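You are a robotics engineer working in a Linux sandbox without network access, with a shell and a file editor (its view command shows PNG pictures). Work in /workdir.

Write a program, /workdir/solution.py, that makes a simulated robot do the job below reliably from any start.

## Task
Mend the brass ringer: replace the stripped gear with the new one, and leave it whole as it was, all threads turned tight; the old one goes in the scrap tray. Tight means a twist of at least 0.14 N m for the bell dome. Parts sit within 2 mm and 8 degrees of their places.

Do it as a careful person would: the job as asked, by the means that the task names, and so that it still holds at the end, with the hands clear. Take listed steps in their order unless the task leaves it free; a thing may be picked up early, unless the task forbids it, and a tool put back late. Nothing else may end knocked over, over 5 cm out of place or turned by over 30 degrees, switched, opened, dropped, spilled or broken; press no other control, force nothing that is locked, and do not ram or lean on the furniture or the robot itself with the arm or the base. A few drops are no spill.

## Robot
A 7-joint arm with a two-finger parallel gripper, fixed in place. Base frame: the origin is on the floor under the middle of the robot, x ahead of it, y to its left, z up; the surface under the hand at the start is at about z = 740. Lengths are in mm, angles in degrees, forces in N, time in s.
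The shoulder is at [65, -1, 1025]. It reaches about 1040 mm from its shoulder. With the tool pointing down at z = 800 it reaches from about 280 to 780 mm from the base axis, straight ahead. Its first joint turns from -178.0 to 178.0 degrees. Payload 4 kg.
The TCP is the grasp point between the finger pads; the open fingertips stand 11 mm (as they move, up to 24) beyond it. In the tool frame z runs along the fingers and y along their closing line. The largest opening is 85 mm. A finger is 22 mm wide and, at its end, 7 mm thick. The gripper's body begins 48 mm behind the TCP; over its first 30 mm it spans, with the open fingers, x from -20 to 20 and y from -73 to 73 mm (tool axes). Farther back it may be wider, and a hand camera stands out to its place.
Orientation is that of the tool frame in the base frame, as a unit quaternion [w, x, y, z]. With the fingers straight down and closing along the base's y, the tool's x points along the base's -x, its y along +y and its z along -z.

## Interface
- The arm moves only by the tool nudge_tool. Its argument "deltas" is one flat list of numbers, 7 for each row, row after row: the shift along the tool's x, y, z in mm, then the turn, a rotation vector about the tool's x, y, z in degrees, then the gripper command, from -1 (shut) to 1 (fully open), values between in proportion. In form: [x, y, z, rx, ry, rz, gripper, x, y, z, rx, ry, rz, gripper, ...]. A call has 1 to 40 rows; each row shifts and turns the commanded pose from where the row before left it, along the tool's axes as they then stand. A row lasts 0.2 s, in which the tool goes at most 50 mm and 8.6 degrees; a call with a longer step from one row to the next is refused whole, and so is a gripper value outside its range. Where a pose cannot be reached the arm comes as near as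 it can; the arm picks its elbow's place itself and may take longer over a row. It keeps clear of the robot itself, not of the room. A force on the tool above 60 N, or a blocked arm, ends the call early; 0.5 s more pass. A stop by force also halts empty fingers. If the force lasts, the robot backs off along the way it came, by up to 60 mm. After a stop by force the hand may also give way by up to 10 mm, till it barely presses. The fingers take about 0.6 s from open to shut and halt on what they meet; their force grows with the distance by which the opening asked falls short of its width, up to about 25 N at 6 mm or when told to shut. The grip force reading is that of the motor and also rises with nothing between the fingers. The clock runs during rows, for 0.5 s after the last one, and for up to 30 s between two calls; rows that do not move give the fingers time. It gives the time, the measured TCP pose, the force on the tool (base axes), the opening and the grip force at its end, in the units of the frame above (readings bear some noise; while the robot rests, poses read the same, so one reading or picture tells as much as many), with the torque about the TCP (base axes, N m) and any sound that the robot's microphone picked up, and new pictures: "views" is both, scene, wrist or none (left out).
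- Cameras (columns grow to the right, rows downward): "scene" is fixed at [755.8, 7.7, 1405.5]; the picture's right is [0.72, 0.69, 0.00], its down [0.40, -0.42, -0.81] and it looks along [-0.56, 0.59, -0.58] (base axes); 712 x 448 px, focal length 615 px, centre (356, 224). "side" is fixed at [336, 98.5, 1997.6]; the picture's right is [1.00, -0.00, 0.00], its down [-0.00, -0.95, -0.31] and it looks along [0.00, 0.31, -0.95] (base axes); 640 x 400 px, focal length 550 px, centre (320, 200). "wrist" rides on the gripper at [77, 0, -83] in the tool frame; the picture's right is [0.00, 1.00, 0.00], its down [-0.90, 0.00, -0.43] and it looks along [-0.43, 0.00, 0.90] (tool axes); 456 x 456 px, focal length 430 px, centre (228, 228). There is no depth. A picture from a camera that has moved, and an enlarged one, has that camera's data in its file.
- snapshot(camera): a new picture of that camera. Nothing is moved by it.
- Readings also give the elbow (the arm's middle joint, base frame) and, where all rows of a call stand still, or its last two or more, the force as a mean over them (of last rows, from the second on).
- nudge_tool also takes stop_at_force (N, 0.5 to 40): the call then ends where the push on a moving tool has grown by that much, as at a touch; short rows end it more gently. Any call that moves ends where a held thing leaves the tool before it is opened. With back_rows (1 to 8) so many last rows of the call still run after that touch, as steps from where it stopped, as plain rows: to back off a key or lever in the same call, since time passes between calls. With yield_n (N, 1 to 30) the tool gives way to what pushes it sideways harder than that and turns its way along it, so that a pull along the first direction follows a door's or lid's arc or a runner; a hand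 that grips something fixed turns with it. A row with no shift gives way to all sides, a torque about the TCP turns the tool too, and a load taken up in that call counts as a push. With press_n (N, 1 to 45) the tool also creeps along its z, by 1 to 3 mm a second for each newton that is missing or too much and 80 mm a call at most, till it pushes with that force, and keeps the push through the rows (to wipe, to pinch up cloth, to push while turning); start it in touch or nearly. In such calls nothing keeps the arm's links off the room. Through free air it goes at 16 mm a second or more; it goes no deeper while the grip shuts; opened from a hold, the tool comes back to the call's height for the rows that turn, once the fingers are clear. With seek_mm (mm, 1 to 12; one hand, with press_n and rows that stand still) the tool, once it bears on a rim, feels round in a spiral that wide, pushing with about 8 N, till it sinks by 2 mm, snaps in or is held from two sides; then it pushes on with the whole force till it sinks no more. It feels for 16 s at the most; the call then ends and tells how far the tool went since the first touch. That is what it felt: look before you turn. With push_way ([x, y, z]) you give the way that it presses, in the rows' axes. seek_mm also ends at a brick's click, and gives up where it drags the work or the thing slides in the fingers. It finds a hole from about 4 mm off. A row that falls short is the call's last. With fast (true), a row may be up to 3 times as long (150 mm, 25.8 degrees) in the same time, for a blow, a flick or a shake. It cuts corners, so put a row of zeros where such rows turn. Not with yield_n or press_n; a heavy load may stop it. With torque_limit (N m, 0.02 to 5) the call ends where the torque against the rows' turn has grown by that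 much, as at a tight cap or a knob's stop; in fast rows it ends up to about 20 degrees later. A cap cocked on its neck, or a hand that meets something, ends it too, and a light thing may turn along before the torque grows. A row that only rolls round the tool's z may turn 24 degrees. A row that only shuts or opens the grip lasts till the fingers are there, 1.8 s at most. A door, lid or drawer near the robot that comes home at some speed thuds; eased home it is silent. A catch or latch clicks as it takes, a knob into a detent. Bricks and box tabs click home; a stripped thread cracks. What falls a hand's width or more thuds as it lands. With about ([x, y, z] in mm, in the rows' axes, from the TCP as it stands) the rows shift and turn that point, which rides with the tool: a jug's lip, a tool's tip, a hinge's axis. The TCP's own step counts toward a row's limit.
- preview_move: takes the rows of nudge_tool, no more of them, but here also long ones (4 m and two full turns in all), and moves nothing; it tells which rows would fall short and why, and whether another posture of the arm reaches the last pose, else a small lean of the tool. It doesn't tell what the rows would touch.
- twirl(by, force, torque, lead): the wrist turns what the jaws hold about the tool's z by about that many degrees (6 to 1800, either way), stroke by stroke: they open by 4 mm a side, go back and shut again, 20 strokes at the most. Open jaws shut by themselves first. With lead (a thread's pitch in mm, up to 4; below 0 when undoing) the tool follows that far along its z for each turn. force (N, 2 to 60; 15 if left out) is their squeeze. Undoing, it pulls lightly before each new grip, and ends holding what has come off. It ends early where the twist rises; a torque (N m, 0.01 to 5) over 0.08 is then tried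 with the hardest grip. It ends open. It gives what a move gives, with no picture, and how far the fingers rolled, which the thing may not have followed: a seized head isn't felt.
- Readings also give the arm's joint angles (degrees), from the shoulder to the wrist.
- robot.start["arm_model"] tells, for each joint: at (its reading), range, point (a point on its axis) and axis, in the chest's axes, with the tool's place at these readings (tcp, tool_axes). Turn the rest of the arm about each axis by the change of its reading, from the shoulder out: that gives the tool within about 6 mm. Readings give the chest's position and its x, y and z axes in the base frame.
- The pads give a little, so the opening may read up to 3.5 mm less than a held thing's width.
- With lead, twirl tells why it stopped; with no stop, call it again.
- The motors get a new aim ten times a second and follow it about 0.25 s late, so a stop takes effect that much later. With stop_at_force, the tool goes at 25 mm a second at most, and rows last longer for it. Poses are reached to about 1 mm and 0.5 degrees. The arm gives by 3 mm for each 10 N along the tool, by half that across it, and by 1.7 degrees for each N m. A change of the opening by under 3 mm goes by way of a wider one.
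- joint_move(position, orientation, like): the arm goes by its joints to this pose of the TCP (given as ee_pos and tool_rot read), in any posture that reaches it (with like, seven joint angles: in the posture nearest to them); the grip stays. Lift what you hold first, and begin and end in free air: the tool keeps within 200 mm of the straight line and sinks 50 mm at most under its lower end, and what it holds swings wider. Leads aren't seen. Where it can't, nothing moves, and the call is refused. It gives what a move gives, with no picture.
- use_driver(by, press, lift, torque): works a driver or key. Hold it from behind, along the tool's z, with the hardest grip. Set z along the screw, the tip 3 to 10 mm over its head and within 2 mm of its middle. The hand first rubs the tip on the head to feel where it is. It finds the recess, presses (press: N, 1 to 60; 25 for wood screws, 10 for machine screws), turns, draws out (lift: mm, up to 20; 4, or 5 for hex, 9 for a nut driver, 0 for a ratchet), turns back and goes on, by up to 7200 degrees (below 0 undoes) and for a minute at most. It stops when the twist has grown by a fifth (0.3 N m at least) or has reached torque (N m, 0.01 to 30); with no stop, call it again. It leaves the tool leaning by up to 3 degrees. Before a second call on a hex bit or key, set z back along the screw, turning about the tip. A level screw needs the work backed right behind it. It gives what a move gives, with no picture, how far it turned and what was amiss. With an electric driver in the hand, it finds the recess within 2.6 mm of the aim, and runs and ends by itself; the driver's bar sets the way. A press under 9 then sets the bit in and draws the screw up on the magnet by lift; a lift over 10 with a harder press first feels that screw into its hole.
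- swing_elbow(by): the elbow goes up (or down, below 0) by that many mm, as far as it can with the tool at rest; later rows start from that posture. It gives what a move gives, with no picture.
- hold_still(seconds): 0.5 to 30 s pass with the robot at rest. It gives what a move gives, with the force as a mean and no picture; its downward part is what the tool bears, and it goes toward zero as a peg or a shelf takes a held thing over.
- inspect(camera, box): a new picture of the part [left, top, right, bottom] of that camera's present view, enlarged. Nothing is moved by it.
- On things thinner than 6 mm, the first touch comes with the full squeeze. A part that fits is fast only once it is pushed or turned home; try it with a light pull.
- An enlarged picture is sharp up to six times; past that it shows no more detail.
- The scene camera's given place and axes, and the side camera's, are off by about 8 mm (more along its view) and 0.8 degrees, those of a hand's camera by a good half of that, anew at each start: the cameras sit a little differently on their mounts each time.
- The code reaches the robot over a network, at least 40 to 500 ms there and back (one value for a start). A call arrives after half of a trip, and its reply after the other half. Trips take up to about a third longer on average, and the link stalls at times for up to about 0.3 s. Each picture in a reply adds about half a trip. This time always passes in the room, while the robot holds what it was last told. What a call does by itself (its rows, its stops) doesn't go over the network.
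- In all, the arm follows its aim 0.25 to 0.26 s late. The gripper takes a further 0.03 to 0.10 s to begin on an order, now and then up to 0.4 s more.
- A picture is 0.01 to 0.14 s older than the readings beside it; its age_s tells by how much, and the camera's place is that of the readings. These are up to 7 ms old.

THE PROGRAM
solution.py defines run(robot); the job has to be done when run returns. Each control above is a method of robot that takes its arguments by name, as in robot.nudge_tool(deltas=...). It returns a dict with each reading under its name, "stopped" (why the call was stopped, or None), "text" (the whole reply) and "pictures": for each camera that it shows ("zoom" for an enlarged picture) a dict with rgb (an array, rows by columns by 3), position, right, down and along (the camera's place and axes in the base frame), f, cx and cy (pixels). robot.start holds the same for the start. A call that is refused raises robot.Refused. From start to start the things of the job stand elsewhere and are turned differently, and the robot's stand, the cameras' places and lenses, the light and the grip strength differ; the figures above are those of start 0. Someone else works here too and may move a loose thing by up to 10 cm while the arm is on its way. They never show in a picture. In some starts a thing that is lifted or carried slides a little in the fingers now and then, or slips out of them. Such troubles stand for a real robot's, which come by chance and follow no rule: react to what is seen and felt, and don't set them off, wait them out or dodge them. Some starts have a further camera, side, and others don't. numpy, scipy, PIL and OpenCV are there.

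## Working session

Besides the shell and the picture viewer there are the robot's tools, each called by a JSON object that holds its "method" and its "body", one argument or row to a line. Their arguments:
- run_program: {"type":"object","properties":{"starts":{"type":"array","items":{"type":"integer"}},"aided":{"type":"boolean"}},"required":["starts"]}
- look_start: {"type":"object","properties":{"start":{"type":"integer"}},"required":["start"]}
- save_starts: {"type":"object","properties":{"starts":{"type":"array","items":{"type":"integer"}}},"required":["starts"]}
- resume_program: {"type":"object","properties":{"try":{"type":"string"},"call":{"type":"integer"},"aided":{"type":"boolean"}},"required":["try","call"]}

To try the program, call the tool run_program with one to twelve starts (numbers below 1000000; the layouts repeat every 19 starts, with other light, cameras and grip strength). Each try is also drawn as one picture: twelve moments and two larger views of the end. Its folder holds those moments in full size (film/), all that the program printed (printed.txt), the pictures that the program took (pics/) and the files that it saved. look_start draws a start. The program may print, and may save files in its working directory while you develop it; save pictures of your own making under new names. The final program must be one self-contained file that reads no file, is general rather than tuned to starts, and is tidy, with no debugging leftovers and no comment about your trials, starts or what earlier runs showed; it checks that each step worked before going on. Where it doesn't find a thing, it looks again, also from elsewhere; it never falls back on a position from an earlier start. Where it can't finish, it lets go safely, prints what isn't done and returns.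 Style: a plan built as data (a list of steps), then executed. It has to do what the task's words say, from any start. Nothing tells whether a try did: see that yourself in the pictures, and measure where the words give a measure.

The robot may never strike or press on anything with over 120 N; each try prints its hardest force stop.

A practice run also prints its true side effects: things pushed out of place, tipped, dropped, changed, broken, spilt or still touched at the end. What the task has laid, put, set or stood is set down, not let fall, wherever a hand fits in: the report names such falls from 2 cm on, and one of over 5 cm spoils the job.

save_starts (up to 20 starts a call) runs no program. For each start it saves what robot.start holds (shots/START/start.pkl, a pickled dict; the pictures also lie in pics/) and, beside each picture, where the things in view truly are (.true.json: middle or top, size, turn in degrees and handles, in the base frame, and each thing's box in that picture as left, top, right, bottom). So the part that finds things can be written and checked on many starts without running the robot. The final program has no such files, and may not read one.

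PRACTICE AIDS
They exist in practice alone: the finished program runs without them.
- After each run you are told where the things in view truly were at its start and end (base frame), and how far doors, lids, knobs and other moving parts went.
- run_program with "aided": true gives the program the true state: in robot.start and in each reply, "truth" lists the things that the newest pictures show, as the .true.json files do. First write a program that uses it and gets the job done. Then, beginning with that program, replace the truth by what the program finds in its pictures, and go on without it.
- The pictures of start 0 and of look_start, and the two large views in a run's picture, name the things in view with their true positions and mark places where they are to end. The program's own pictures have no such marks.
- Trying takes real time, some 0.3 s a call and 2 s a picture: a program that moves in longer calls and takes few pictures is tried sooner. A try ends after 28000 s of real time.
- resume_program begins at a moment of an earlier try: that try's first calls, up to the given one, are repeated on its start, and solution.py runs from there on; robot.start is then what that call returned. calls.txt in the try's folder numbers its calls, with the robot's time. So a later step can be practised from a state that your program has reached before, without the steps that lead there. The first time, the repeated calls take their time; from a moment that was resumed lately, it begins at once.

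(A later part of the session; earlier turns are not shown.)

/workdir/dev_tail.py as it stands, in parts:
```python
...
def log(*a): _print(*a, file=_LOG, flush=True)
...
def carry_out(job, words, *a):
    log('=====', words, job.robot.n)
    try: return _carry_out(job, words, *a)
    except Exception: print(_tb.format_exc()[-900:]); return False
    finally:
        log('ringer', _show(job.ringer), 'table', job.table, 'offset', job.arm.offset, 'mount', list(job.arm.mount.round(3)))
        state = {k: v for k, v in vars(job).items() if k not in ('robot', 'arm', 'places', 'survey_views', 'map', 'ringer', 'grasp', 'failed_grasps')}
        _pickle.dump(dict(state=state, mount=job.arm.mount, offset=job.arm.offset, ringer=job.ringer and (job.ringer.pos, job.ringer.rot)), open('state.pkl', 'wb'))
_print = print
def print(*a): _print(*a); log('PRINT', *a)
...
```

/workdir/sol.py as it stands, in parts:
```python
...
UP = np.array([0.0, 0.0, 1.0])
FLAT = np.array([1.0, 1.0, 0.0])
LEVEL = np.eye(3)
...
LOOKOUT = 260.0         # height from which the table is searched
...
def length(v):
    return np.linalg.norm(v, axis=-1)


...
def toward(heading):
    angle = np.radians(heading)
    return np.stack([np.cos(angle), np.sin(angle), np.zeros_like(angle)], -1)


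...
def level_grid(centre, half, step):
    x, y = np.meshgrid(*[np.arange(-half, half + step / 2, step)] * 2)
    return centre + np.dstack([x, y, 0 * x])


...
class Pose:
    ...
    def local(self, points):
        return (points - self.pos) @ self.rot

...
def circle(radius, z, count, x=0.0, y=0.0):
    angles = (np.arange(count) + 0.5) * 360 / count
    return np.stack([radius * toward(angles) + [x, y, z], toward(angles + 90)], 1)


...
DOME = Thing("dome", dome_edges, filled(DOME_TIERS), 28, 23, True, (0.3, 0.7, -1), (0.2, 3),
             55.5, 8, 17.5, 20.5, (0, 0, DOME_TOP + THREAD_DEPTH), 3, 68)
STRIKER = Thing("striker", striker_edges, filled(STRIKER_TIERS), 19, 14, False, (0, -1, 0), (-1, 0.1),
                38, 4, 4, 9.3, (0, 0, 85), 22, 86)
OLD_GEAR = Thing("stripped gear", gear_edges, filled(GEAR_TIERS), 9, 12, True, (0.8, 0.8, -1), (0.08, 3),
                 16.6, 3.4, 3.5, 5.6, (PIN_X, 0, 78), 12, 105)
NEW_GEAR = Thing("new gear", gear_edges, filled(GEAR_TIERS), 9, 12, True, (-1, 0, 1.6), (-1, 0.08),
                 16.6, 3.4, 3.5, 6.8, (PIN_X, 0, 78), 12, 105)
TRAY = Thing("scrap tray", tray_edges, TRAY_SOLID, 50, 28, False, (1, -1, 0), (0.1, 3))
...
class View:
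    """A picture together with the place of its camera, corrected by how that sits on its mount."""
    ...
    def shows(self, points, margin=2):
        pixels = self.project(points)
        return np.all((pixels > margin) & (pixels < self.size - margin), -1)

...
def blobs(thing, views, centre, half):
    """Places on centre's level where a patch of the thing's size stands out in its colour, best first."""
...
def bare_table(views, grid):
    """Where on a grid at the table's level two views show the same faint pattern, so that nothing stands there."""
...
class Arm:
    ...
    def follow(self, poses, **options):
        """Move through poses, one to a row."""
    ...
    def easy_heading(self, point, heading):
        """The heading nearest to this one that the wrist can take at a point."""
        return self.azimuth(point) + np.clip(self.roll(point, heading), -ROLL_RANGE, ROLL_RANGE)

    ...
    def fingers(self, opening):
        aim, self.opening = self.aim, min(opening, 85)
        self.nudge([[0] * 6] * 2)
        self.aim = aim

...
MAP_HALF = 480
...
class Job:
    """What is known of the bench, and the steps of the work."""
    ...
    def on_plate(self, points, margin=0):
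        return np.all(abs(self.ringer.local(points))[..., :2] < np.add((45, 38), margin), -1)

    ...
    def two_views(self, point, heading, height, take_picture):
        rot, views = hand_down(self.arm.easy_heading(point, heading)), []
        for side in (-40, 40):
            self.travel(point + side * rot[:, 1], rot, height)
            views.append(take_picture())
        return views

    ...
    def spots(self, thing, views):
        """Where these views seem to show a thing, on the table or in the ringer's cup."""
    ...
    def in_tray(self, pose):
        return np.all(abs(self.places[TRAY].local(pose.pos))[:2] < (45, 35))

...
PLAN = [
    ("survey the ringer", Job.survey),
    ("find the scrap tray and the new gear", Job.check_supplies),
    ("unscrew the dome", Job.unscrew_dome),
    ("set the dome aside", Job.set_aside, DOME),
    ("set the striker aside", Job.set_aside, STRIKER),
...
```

View /workdir/runs/054_start3009/film.png

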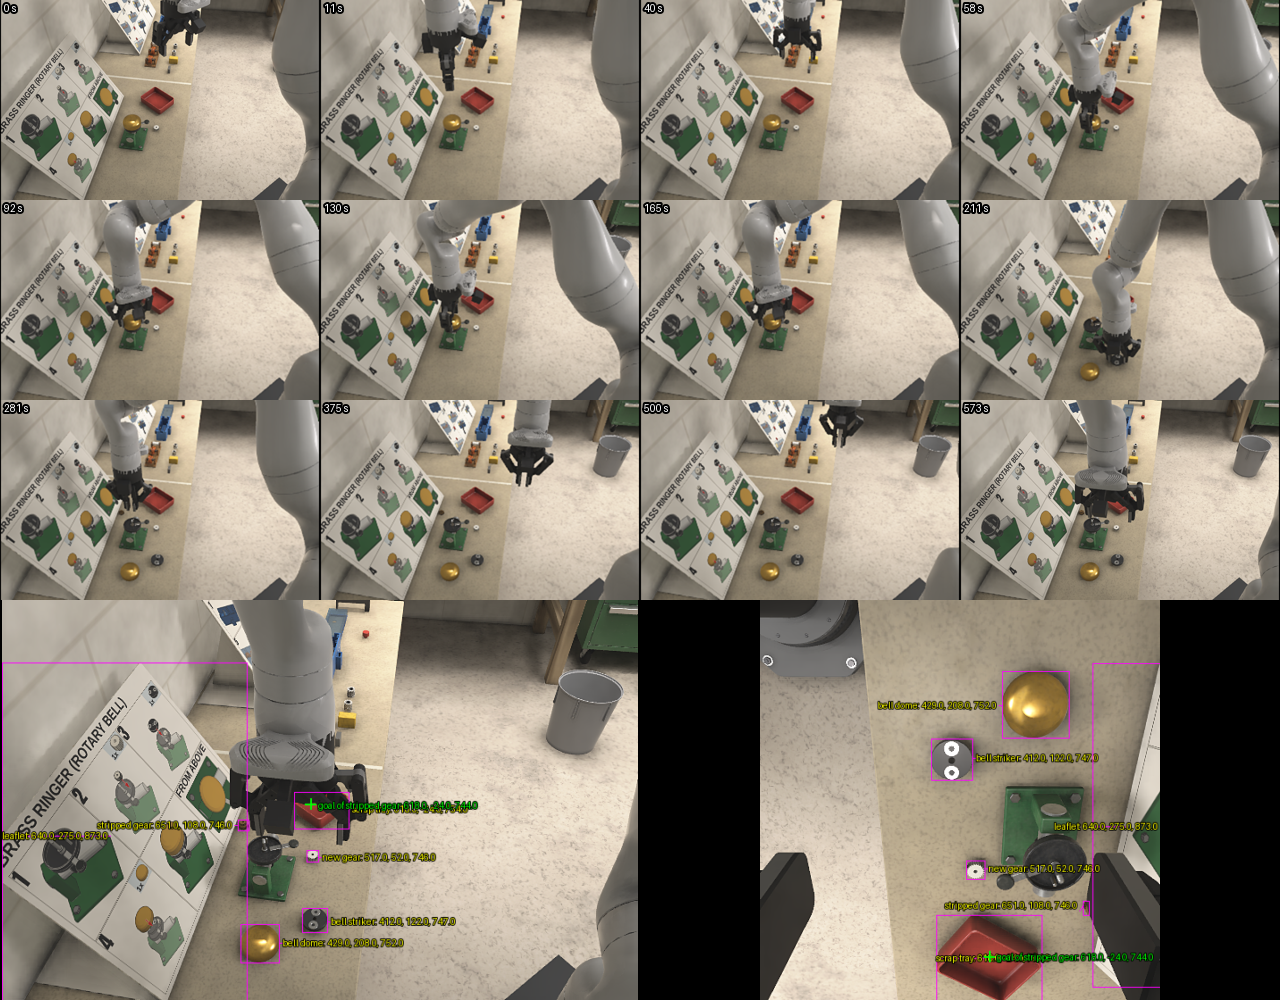

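```bash
cd /workdir && python3 - <<'E'
import cv2,numpy as np,json
d='runs/054_start3009/pics/'
ims=[]
for n in (126,128,135,137,154,156,159,161):
    im=cv2.imread(d+f'{n}_wrist.png'); j=json.load(open(d+f'{n}_wrist.json'))
    P=np.array([651,108,746.])-j['position']
    u=j['cx']+j['f']*P@j['right']/(P@j['along']); v=j['cy']+j['f']*P@j['down']/(P@j['along'])
    cv2.circle(im,(int(u),int(v)),28,(255,0,255),1)
    ims.append(im)
cv2.imwrite('v/a.png',np.vstack([np.hstack(ims[:4]),np.hstack(ims[4:])]))
E
```

```text
(no output)
```

View /workdir/v/a.png

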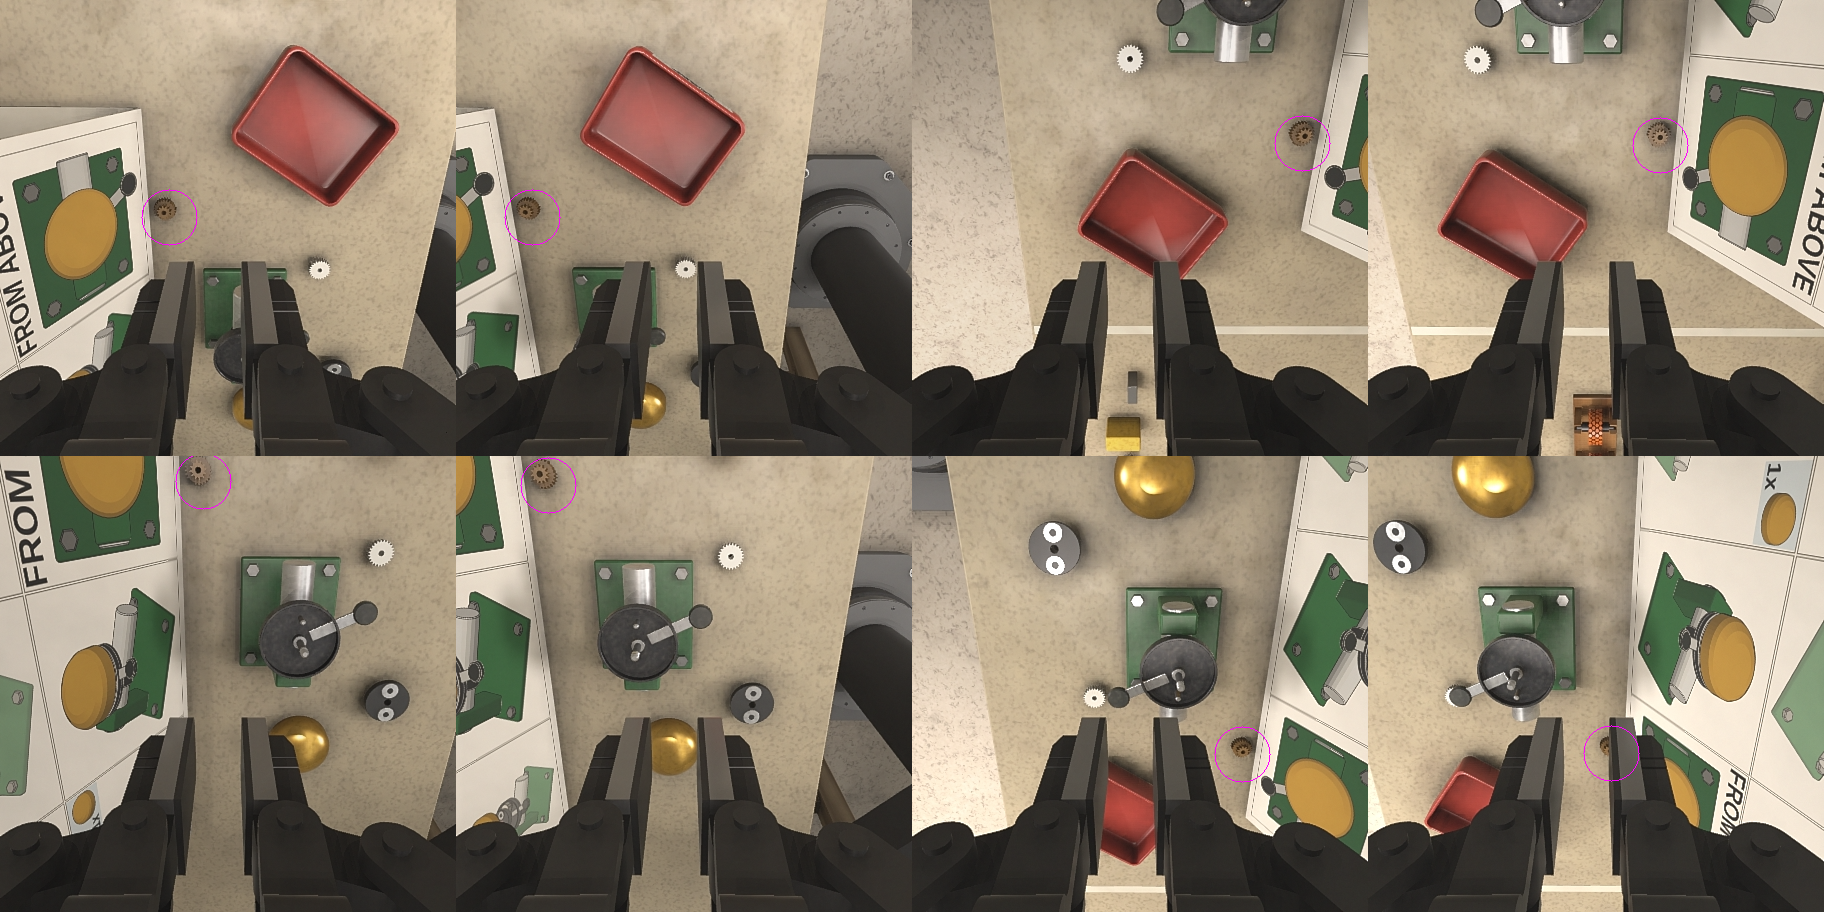

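```bash
cd /workdir && cat xdrop.py x4.py x6.py; python3 - <<'E'
import sys,json,cv2,pickle,numpy as np,dataclasses
sys.path.insert(0,'/workdir')
from sol import *
d='runs/054_start3009/'
st=pickle.load(open(d+'state.pkl','rb'))
def V(n):
    j=json.load(open(d+f'pics/{n}_wrist.json')); j['rgb']=cv2.imread(d+f'pics/{n}_wrist.png')[...,::-1]; return View(j,st['mount'])
c=st['ringer'][0]+9.6*UP
for pair in ((126,128),(135,137),(154,156),(159,161)):
    vs=[V(n) for n in pair]
    for cue in ((0.8,0.8,-1),(1,0,-1),(0.5,0.5,-1),(0.5,0,-1),(0.3,0,-1)):
        t=dataclasses.replace(OLD_GEAR,cue=cue)
        b=blobs(t,vs,c,470)
        dd=[length((p-[651,108,0])*FLAT) for p in b]
        print(pair,cue,len(b),[(i,round(x)) for i,x in enumerate(dd) if x<15])
E
```

```text
# ---- development: drop parts on purpose
_rng = None; _dropped = set(); _step = ['']
_carry = Job.carry; _co = carry_out
def carry_out(job, words, *a):
    _step[0] = words; return _co(job, words, *a)
def _dropping_carry(job, tool):
    global _rng
    arm = job.arm
    if _rng is None: _rng = np.random.default_rng(int(abs(job.robot.start['ee_pos'][0]) * 10) + SEED)
    if _step[0] in _dropped: return _carry(job, tool)
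    _dropped.add(_step[0])
    def cut(poses, **o):
        k = max(int(_rng.uniform(0.12, 1) * len(poses)), 1)
        arm.follow(poses[:k]); part, opening = arm.held, arm.opening
        log('DROP', part.name, k, len(poses), job.ringer.local(arm.tool.pos))
        arm.held = None; arm.fingers(part.width + 8); arm.held = part; arm.fingers(opening)
        arm.follow(poses[k - 1:])
    arm.arrive = cut
    try: _carry(job, tool)
    finally: del arm.arrive
Job.carry = _dropping_carry
SEED = 0
_survey = Job.survey
def _s(job):
    job.arm.untangle(1060); _survey(job)
PLAN[0] = (PLAN[0][0], _s)
PLAN[:] = PLAN[:2]
_wrap(Job, 'has_colour')
_red = redness
def redness(*a):
    r = _red(*a); log('   redness', round(r, 2)); return r
_blobs = blobs
def blobs(t, *a):
    r = _blobs(t, *a); log('   blobs', t.name, np.array(r[:6]).round().tolist()); return r
(126, 128) (0.8, 0.8, -1) 1 []
(126, 128) (1, 0, -1) 12 [(0, 1)]
(126, 128) (0.5, 0.5, -1) 11 [(0, 1)]
(126, 128) (0.5, 0, -1) 18 [(0, 3)]
(126, 128) (0.3, 0, -1) 24 [(0, 2)]
(135, 137) (0.8, 0.8, -1) 3 []
(135, 137) (1, 0, -1) 7 [(1, 2)]
(135, 137) (0.5, 0.5, -1) 4 [(1, 2)]
(135, 137) (0.5, 0, -1) 6 [(0, 4)]
(135, 137) (0.3, 0, -1) 11 [(0, 4)]
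(154, 156) (0.8, 0.8, -1) 5 []
(154, 156) (1, 0, -1) 1 [(0, 0)]
(154, 156) (0.5, 0.5, -1) 0 []
(154, 156) (0.5, 0, -1) 8 [(1, 5)]
(154, 156) (0.3, 0, -1) 12 [(0, 3)]
(159, 161) (0.8, 0.8, -1) 6 []
(159, 161) (1, 0, -1) 3 [(0, 6)]
(159, 161) (0.5, 0.5, -1) 2 [(0, 6)]
(159, 161) (0.5, 0, -1) 12 [(0, 6)]
(159, 161) (0.3, 0, -1) 17 [(0, 7)]
```

```bash
cd /workdir && ls runs | sed 's/_start.*//' | uniq -c | tr '\n' ' '; echo; grep -l "DROP" runs/*/log.txt | wc -l; d=$(grep -l "DROP" runs/*/log.txt | tail -1 | xargs dirname); echo $d; ls $d/pics | head -20; grep -c snapshot $(grep -l "DROP" runs/*/log.txt) | awk -F: '$2>9' | tr '\n' ' '; cat $d/pics/010_wrist.json | head -40; df -h /workdir | tail -1
```

```text
      1 002       1 003       1 004       1 005       1 006       1 007       1 008       1 009       1 010       1 011       1 012       1 013       1 014       1 015       1 016       1 017       6 018       1 019       1 020       1 021       1 022       1 023       1 024       4 025       1 026       1 027       1 028       1 029       2 030       2 031       9 032       1 033       1 034       1 035       1 036       4 037       7 038       1 039       1 040       1 041       1 042       4 043       6 044      12 045       2 046      12 047       1 049       1 050       8 051       1 052       2 053      12 054 
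4
runs/043_start27
000_scene.json
000_scene.png
000_side.json
000_side.png
000_wrist.json
000_wrist.png
003_scene.json
003_scene.png
004_side.json
004_side.png
007_zoom.json
007_zoom.png
009_zoom.json
009_zoom.png
012_wrist.json
012_wrist.png
014_wrist.json
014_wrist.png
017_wrist.json
017_wrist.png
runs/043_start20/log.txt:16 runs/043_start22/log.txt:20 runs/043_start24/log.txt:28 runs/043_start27/log.txt:12 /dev/vda        252G  3.1G   79G   4% /cat: runs/043_start27/pics/010_wrist.json: No such file or directory
```

```bash
cd /workdir && cat > x7.py <<'E'
# ---- development: drop parts on purpose, search widely and record the search views
_rng = None; _count = {}; _step = ['']; _wide = set(); _n = [0]
_carry = Job.carry; _co = carry_out
def carry_out(job, words, *a):
    _step[0] = words; return _co(job, words, *a)
def _dropping_carry(job, tool):
    global _rng
    arm = job.arm
    if _rng is None: _rng = np.random.default_rng(int(abs(job.robot.start['ee_pos'][0]) * 10) + SEED)
    _count[_step[0]] = _count.get(_step[0], 0) + 1
    if _count[_step[0]] > DROPS.get(_step[0], 0): return _carry(job, tool)
    def cut(poses, **o):
        k = max(int(_rng.uniform(0.12, 1) * len(poses)), 1)
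        arm.follow(poses[:k]); part, opening = arm.held, arm.opening
        log('DROP', part.name, k, len(poses), job.ringer.local(arm.tool.pos)); _wide.add(part)
        arm.held = None; arm.fingers(part.width + 8); arm.held = part; arm.fingers(opening)
        arm.follow(poses[k - 1:])
    arm.arrive = cut
    try: _carry(job, tool)
    finally: del arm.arrive
Job.carry = _dropping_carry
_locate = Job.locate
def _l(job, thing):
    if thing in _wide:
        _wide.discard(thing); last = job.arm.lost.get(thing, job.ringer.pos); pairs = []
        for count in range(2):
            heading = job.arm.easy_heading(last, job.ringer.yaw + 180 * count)
            pairs.append(job.two_views(last + 40 * toward(heading), heading, LOOKOUT, lambda: job.robot.snapshot(camera='wrist')['pictures']['wrist']))
        _n[0] += 1
        _pickle.dump(dict(thing=thing.name, pairs=pairs, truth=job.robot.truth, mount=job.arm.mount, ringer=(job.ringer.pos, job.ringer.rot), table=job.table, base=job.arm.base,
            places={t.name: (p.pos, p.rot) for t, p in job.places.items()}, bare=job.bare, map0=job.map[MAP_HALF, MAP_HALF], red=job.table_redness, last=last), open(f'search{_n[0]}.pkl', 'wb'))
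    return _locate(job, thing)
Job.locate = _l
SEED = 1
DROPS = {'set the striker aside': 1, 'put the stripped gear in the scrap tray': 3, 'fit the new gear': 1}
PLAN[:] = PLAN[:8]
E
cat sol.py dev_tail.py x7.py > solution.py
```

```text
(no output)
```

{"method": "run_program", "body": {
  "starts": [3009,3002,3005,3011,3000,3004,3007,3010],
  "aided": true
}}

```text
start 3009: the program ran to its end; ended at 746 s after 215 calls; force stops 0; side effects: rb worn was dropped, not set down; picture: runs/055_start3009/film.png
truly, at the start (base frame, mm): new gear middle [517.0, 52.0, 746.0], turned 122.0 degrees; bell dome middle [529.0, 133.0, 826.0], turned -45.0 degrees; scrap tray top [618.0, -24.0, 744.0], turned 11.0 degrees; scrap tray middle [618.0, -24.0, 754.0], turned 11.0 degrees; swarf magnet middle [741.0, -171.0, 751.0], turned -45.0 degrees; leaflet middle [640.0, 275.0, 873.0], turned -45.0 degrees; brush wheel middle [828.0, -138.0, 765.0], turned -45.0 degrees; wiper pad middle [780.0, -224.0, 754.0], turned -45.0 degrees; brush wheel middle [876.0, -186.0, 765.0], turned -45.0 degrees; side brush middle [826.0, -263.0, 750.0], turned -45.0 degrees; brush stand middle [870.0, -180.0, 754.0], turned -45.0 degrees
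truly, at the end (base frame, mm): new gear middle [517.0, 52.0, 746.0], turned 122.0 degrees; bell striker middle [412.0, 122.0, 747.0], turned 0.0 degrees; bell dome middle [429.0, 209.0, 752.0], turned 13.0 degrees; stripped gear middle [492.0, 45.0, 747.0], turned -16.0 degrees; scrap tray top [618.0, -24.0, 744.0], turned 11.0 degrees; leaflet middle [644.0, 278.0, 873.0], turned -45.0 degrees; scrap tray middle [618.0, -24.0, 754.0], turned 11.0 degrees
set the striker aside: the striker has left the fingers
set the striker aside: the fingers met something on their way to the striker
put the stripped gear in the scrap tray: the stripped gear has left the fingers
put the stripped gear in the scrap tray: the stripped gear is nowhere to be seen
Not done: put the stripped gear in the scrap tray; inspect the bare pin; fit the new gear

start 3002: the program ran to its end; ended at 662 s after 242 calls; force stops 0; side effects: none; picture: runs/055_start3002/film.png
truly, at the start (base frame, mm): new gear middle [302.0, 490.0, 746.0], turned 43.0 degrees; bell dome middle [280.0, 568.0, 826.0], turned 0.0 degrees; scrap tray top [485.0, 533.0, 744.0], turned 0.0 degrees
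truly, at the end (base frame, mm): new gear middle [296.0, 568.0, 812.0], turned 106.0 degrees; bell striker middle [367.0, 492.0, 747.0], turned 75.0 degrees; bell dome middle [156.0, 568.0, 752.0], turned 65.0 degrees; stripped gear middle [489.0, 533.0, 750.0], turned -93.0 degrees; scrap tray top [485.0, 533.0, 744.0], turned 0.0 degrees; leaflet middle [293.0, 744.0, 873.0], turned -1.0 degrees; scrap tray middle [485.0, 533.0, 754.0], turned 0.0 degrees; swarf magnet middle [645.0, 503.0, 751.0], turned 0.0 degrees; brush wheel middle [684.0, 588.0, 765.0], turned 0.0 degrees; wiper pad middle [710.0, 493.0, 754.0], turned 0.0 degrees
set the striker aside: the striker has left the fingers
put the stripped gear in the scrap tray: the stripped gear has left the fingers
put the stripped gear in the scrap tray: the stripped gear has left the fingers
put the stripped gear in the scrap tray: the stripped gear has left the fingers
fit the new gear: the new gear has left the fingers
The ringer is mended.

start 3005: the program ran to its end; ended at 626 s after 265 calls; force stops 0; side effects: none; picture: runs/055_start3005/film.png
truly, at the start (base frame, mm): new gear middle [271.0, 391.0, 746.0], turned -52.0 degrees; bell dome middle [330.0, 418.0, 826.0], turned 0.0 degrees; scrap tray top [427.0, 355.0, 744.0], turned -34.0 degrees; leaflet middle [398.0, 576.0, 873.0], turned 1.0 degrees; scrap tray middle [427.0, 355.0, 754.0], turned -34.0 degrees
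truly, at the end (base frame, mm): new gear middle [345.0, 418.0, 812.0], turned -146.0 degrees; bell striker middle [208.0, 420.0, 747.0], turned 15.0 degrees; bell dome middle [211.0, 334.0, 752.0], turned 63.0 degrees; stripped gear middle [428.0, 354.0, 750.0], turned 3.0 degrees; scrap tray top [427.0, 355.0, 744.0], turned -34.0 degrees; leaflet middle [398.0, 576.0, 873.0], turned 1.0 degrees; scrap tray middle [427.0, 355.0, 754.0], turned -34.0 degrees; swarf magnet middle [695.0, 353.0, 751.0], turned 0.0 degrees; brush wheel middle [734.0, 438.0, 765.0], turned 0.0 degrees; wiper pad middle [760.0, 343.0, 754.0], turned 0.0 degrees
set the striker aside: the striker has left the fingers
put the stripped gear in the scrap tray: the stripped gear has left the fingers
put the stripped gear in the scrap tray: the stripped gear has left the fingers
put the stripped gear in the scrap tray: the stripped gear has left the fingers
fit the new gear: the new gear has left the fingers
The ringer is mended.

start 3011: the program ran to its end; ended at 1543 s after 733 calls; force stops 0; side effects: none; picture: runs/055_start3011/film.png
truly, at the start (base frame, mm): new gear middle [232.0, 411.0, 746.0], turned -95.0 degrees; bell dome middle [230.0, 518.0, 826.0], turned 0.0 degrees; scrap tray top [335.0, 519.0, 744.0], turned 119.0 degrees
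truly, at the end (base frame, mm): new gear middle [-6.0, 469.0, 746.0], turned 0.0 degrees; bell striker middle [56.0, 541.0, 747.0], turned 16.0 degrees; bell dome middle [113.0, 474.0, 752.0], turned 62.0 degrees; stripped gear middle [336.0, 520.0, 750.0], turned -7.0 degrees; scrap tray top [335.0, 519.0, 744.0], turned 119.0 degrees; leaflet middle [230.0, 694.0, 873.0], turned 0.0 degrees; scrap tray middle [335.0, 519.0, 754.0], turned 119.0 degrees
set the striker aside: the striker has left the fingers
put the stripped gear in the scrap tray: the stripped gear has left the fingers
put the stripped gear in the scrap tray: the stripped gear has left the fingers
put the stripped gear in the scrap tray: the stripped gear has left the fingers
fit the new gear: the new gear has left the fingers
fit the new gear: the new gear has shifted in the fingers
fit the new gear: the new gear is not the right way up
fit the new gear: the new gear is not the right way up
fit the new gear: the new gear is not the right way up
fit the new gear: the new gear is not the right way up
fit the new gear: the new gear is not the right way up
fit the new gear: the new gear is not the right way up
Not done: fit the new gear

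start 3000: the program ran to its end; ended at 1633 s after 425 calls; force stops 0; side effects: none; picture: runs/055_start3000/film.png
truly, at the start (base frame, mm): new gear middle [363.0, -618.0, 746.0], turned 179.0 degrees; bell dome middle [522.0, -423.0, 826.0], turned -135.0 degrees; scrap tray top [382.0, -451.0, 744.0], turned -79.0 degrees; scrap tray middle [382.0, -451.0, 754.0], turned -79.0 degrees
truly, at the end (base frame, mm): new gear middle [385.0, -603.0, 746.0], turned -9.0 degrees; bell striker middle [468.0, -323.0, 747.0], turned -133.0 degrees; bell dome middle [553.0, -302.0, 752.0], turned -78.0 degrees; stripped gear middle [385.0, -455.0, 752.0], turned -90.0 degrees; scrap tray top [382.0, -451.0, 744.0], turned -79.0 degrees; scrap tray middle [382.0, -451.0, 754.0], turned -79.0 degrees; leaflet middle [649.0, -538.0, 873.0], turned -138.0 degrees; swarf magnet middle [218.0, -635.0, 751.0], turned -135.0 degrees
set the striker aside: the striker has left the fingers
put the stripped gear in the scrap tray: the stripped gear has left the fingers
put the stripped gear in the scrap tray: the stripped gear has left the fingers
put the stripped gear in the scrap tray: the stripped gear has left the fingers
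fit the new gear: the new gear is no longer where it was
fit the new gear: the new gear has left the fingers
fit the new gear: the new gear is no longer where it was
fit the new gear: the new gear is no longer where it was
fit the new gear: the new gear is no longer where it was
fit the new gear: the hand did not get to [ 508. -414.  885.] (out of reach)
fit the new gear: the fingers did not close on the new gear
fit the new gear: the fingers met something on their way to the new gear
Not done: fit the new gear

start 3004: the program ran to its end; ended at 1625 s after 321 calls; force stops 0; side effects: none; picture: runs/055_start3004/film.png
truly, at the start (base frame, mm): new gear middle [290.0, 506.0, 746.0], turned -176.0 degrees; bell dome middle [280.0, 568.0, 826.0], turned 0.0 degrees; scrap tray top [428.0, 499.0, 744.0], turned 84.0 degrees
truly, at the end (base frame, mm): new gear middle [290.0, 506.0, 746.0], turned -176.0 degrees; bell dome middle [154.0, 565.0, 752.0], turned 65.0 degrees; stripped gear middle [296.0, 568.0, 812.0], turned 0.0 degrees; scrap tray top [428.0, 499.0, 744.0], turned 84.0 degrees; scrap tray middle [428.0, 499.0, 754.0], turned 84.0 degrees; leaflet middle [219.0, 733.0, 873.0], turned 4.0 degrees; swarf magnet middle [645.0, 503.0, 751.0], turned 0.0 degrees
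set the striker aside: the striker has left the fingers
set the striker aside: the striker is no longer where it was
set the striker aside: the striker is no longer where it was
set the striker aside: the striker is no longer where it was
set the striker aside: the striker is no longer where it was
set the striker aside: the striker is no longer where it was
set the striker aside: the fingers met something on their way to the striker
set the striker aside: the fingers met something on their way to the striker
Not done: set the striker aside; put the stripped gear in the scrap tray; inspect the bare pin; fit the new gear

start 3007: the program ran to its end; ended at 719 s after 281 calls; force stops 0; side effects: none; picture: runs/055_start3007/film.png
truly, at the start (base frame, mm): new gear middle [238.0, 457.0, 746.0], turned -73.0 degrees; bell dome middle [330.0, 418.0, 826.0], turned 0.0 degrees; scrap tray top [463.0, 335.0, 744.0], turned -42.0 degrees; leaflet middle [369.0, 593.0, 873.0], turned 2.0 degrees; scrap tray middle [463.0, 335.0, 754.0], turned -42.0 degrees
truly, at the end (base frame, mm): new gear middle [346.0, 418.0, 812.0], turned 59.0 degrees; bell striker middle [440.0, 445.0, 747.0], turned -97.0 degrees; bell dome middle [219.0, 360.0, 752.0], turned 63.0 degrees; stripped gear middle [466.0, 331.0, 750.0], turned 35.0 degrees; scrap tray top [469.0, 330.0, 744.0], turned -40.0 degrees; leaflet middle [369.0, 593.0, 873.0], turned 2.0 degrees; scrap tray middle [469.0, 330.0, 754.0], turned -40.0 degrees; swarf magnet middle [695.0, 353.0, 751.0], turned 0.0 degrees; brush wheel middle [734.0, 438.0, 765.0], turned 0.0 degrees; wiper pad middle [760.0, 343.0, 754.0], turned 0.0 degrees
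set the striker aside: the striker has left the fingers
put the stripped gear in the scrap tray: the stripped gear has left the fingers
put the stripped gear in the scrap tray: the stripped gear has left the fingers
put the stripped gear in the scrap tray: the stripped gear has left the fingers
fit the new gear: the new gear has left the fingers
The ringer is mended.

start 3010: the program ran to its end; ended at 911 s after 275 calls; force stops 0; side effects: none; picture: runs/055_start3010/film.png
truly, at the start (base frame, mm): new gear middle [162.0, 410.0, 746.0], turned 142.0 degrees; bell dome middle [280.0, 518.0, 826.0], turned 0.0 degrees; scrap tray top [472.0, 520.0, 744.0], turned -9.0 degrees
truly, at the end (base frame, mm): new gear middle [162.0, 410.0, 746.0], turned 142.0 degrees; bell striker middle [397.0, 438.0, 747.0], turned -57.0 degrees; bell dome middle [155.0, 518.0, 752.0], turned 64.0 degrees; stripped gear middle [379.0, 586.0, 747.0], turned -47.0 degrees; scrap tray top [472.0, 520.0, 744.0], turned -9.0 degrees; leaflet middle [388.0, 691.0, 873.0], turned -1.0 degrees; scrap tray middle [472.0, 520.0, 754.0], turned -9.0 degrees
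set the striker aside: the striker has left the fingers
set the striker aside: the striker is no longer where it was
set the striker aside: the striker is no longer where it was
set the striker aside: the fingers met something on their way to the striker
put the stripped gear in the scrap tray: the stripped gear has left the fingers
put the stripped gear in the scrap tray: the stripped gear has left the fingers
put the stripped gear in the scrap tray: the stripped gear is nowhere to be seen
Not done: put the stripped gear in the scrap tray; inspect the bare pin; fit the new gear
```

```bash
cd /workdir && ls runs/055_*/search*.pkl | wc -l && cat > ev_search.py <<'E'
import sys,glob,pickle,numpy as np,dataclasses,types
sys.path.insert(0,'/workdir')
import sol
from sol import *
TH={t.name:t for t in (DOME,STRIKER,OLD_GEAR,NEW_GEAR,TRAY)}
TN={'dome':'bell dome','striker':'bell striker'}
def load(f):
    D=pickle.load(open(f,'rb'))
    job=Job.__new__(Job); job.ringer=Pose(*D['ringer']); job.table=D['table']; job.bare=D['bare']; job.map=level_grid(D['map0'],MAP_HALF,1.0)
    job.table_redness=D['red']; job.places={TH[n]:Pose(*p) for n,p in D['places'].items()}; job.arm=types.SimpleNamespace(base=D['base'])
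    pairs=[[View(p,D['mount']) for p in pair] for pair in D['pairs']]
    return D,job,pairs
if __name__=='__main__':
  for f in sorted(glob.glob('runs/05[5-9]_*/search*.pkl')+glob.glob('runs/0[6-9]*/search*.pkl')):
    D,job,pairs=load(f); th=TH[D['thing']]; t=D['truth'][TN.get(th.name,th.name)]; c=np.array(t['centre'])
    out=[]
    for vs in pairs:
        job.bare|=bare_table(vs,job.map)
        sp=list(job.spots(th,vs)); dd=[length((p.pos-c)*FLAT) for p in sp]
        out.append((len(sp),[(i,round(x)) for i,x in enumerate(dd) if x<14], [bool(v.shows(c,10)) for v in vs]))
    where='tray' if job.in_tray(Pose(c,LEVEL)) else 'cup' if c[2]>790 else 'plate' if job.on_plate(c) else 'table'
    print(f[5:],th.name,where,job.ringer.local(c).round(),t.get('tilt'),'fell',round(length((c-D['last'])*FLAT)),out)
E
python3 ev_search.py
```

```text
31
055_start3000/search1.pkl striker cup [ 1. -1. 79.] 0 fell 2 [(8, [], [True, True]), (8, [(3, 11)], [True, True])]
055_start3000/search2.pkl stripped gear cup [16. -1. 73.] 0 fell 2 [(1, [(0, 2)], [True, True]), (1, [(0, 1)], [True, True])]
055_start3000/search3.pkl stripped gear cup [16. -1. 73.] 0 fell 1 [(1, [(0, 3)], [True, True]), (1, [(0, 1)], [True, True])]
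055_start3000/search4.pkl stripped gear tray [111. -61.  13.] 90 fell 16 [(0, [], [True, True]), (0, [], [True, True])]
055_start3000/search5.pkl new gear table [224.  30.   6.] 0 fell 170 [(12, [], [False, False]), (7, [], [True, True])]
055_start3002/search1.pkl striker cup [ 8.  2. 94.] 59 fell 9 [(3, [(2, 14)], [True, True]), (11, [(9, 6)], [True, True])]
055_start3002/search2.pkl stripped gear table [72. -3.  7.] 0 fell 1 [(0, [], [True, True]), (1, [], [True, True])]
055_start3002/search3.pkl stripped gear table [ 98. -11.   7.] 0 fell 1 [(0, [], [True, True]), (0, [], [True, True])]
055_start3002/search4.pkl stripped gear table [ 98. -11.   7.] 0 fell 1 [(0, [], [True, True]), (0, [], [True, True])]
055_start3002/search5.pkl new gear table [ 23. -79.   6.] 0 fell 1 [(6, [(0, 3)], [True, True]), (7, [(0, 2)], [True, True])]
055_start3004/search1.pkl striker table [-248.  -86.   18.] 90 fell 247 [(6, [], [True, True]), (10, [], [False, False])]
055_start3005/search1.pkl striker cup [ 0. -0. 78.] 0 fell 1 [(5, [], [True, True]), (6, [(2, 5)], [True, True])]
055_start3005/search2.pkl stripped gear tray [ 70. -39.  10.] 0 fell 1 [(2, [(0, 4)], [True, True]), (0, [], [True, True])]
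055_start3005/search3.pkl stripped gear tray [ 83. -50.  10.] 0 fell 5 [(3, [(0, 7)], [True, True]), (0, [], [True, True])]
055_start3005/search4.pkl stripped gear tray [ 95. -60.  10.] 0 fell 6 [(1, [(0, 5)], [True, True]), (0, [], [True, True])]
055_start3005/search5.pkl new gear table [119.   1.   7.] 56 fell 102 [(10, [(0, 4)], [True, True]), (10, [], [True, True])]
055_start3007/search1.pkl striker table [ 68. -41.   6.] 180 fell 62 [(8, [(0, 12)], [True, True]), (6, [(2, 13)], [True, True])]
055_start3007/search2.pkl stripped gear cup [17. -1. 71.] 0 fell 1 [(2, [(0, 4)], [True, True]), (2, [(1, 5)], [True, True])]
055_start3007/search3.pkl stripped gear cup [17. -1. 71.] 0 fell 2 [(2, [(0, 3)], [True, True]), (2, [(1, 5)], [True, True])]
055_start3007/search4.pkl stripped gear cup [17. -2. 71.] 0 fell 3 [(2, [(0, 3)], [True, True]), (2, [(1, 5)], [True, True])]
055_start3007/search5.pkl new gear table [-98.  51.   8.] 90 fell 15 [(8, [(0, 5)], [True, True]), (8, [(2, 1)], [True, True])]
055_start3009/search1.pkl striker table [ 1. 62.  8.] 180 fell 62 [(6, [(0, 7)], [True, True]), (10, [(0, 3)], [True, True])]
055_start3009/search2.pkl stripped gear table [ 36. -89.   8.] 56 fell 83 [(0, [], [True, True]), (0, [], [True, True])]
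055_start3010/search1.pkl striker table [82. 36.  8.] 180 fell 82 [(9, [(0, 3)], [True, True]), (5, [(0, 1)], [True, True])]
055_start3010/search2.pkl stripped gear table [67.  7.  7.] 0 fell 1 [(1, [(0, 2)], [True, True]), (0, [], [True, True])]
055_start3010/search3.pkl stripped gear table [99. 68.  8.] 56 fell 60 [(0, [], [True, True]), (0, [], [True, True])]
055_start3011/search1.pkl striker cup [-1.  0. 78.] 0 fell 1 [(11, [(8, 9)], [True, True]), (6, [(4, 5)], [True, True])]
055_start3011/search2.pkl stripped gear cup [15.  0. 72.] 0 fell 2 [(2, [(1, 4)], [True, True]), (2, [(0, 2)], [True, True])]
055_start3011/search3.pkl stripped gear tray [81.  2. 10.] 0 fell 1 [(1, [], [True, True]), (0, [], [True, True])]
055_start3011/search4.pkl stripped gear tray [81.  3. 10.] 0 fell 1 [(1, [], [True, True]), (0, [], [True, True])]
055_start3011/search5.pkl new gear table [  6. -72.   6.] 0 fell 1 [(7, [(0, 2)], [True, True]), (8, [(1, 4)], [True, True])]
```

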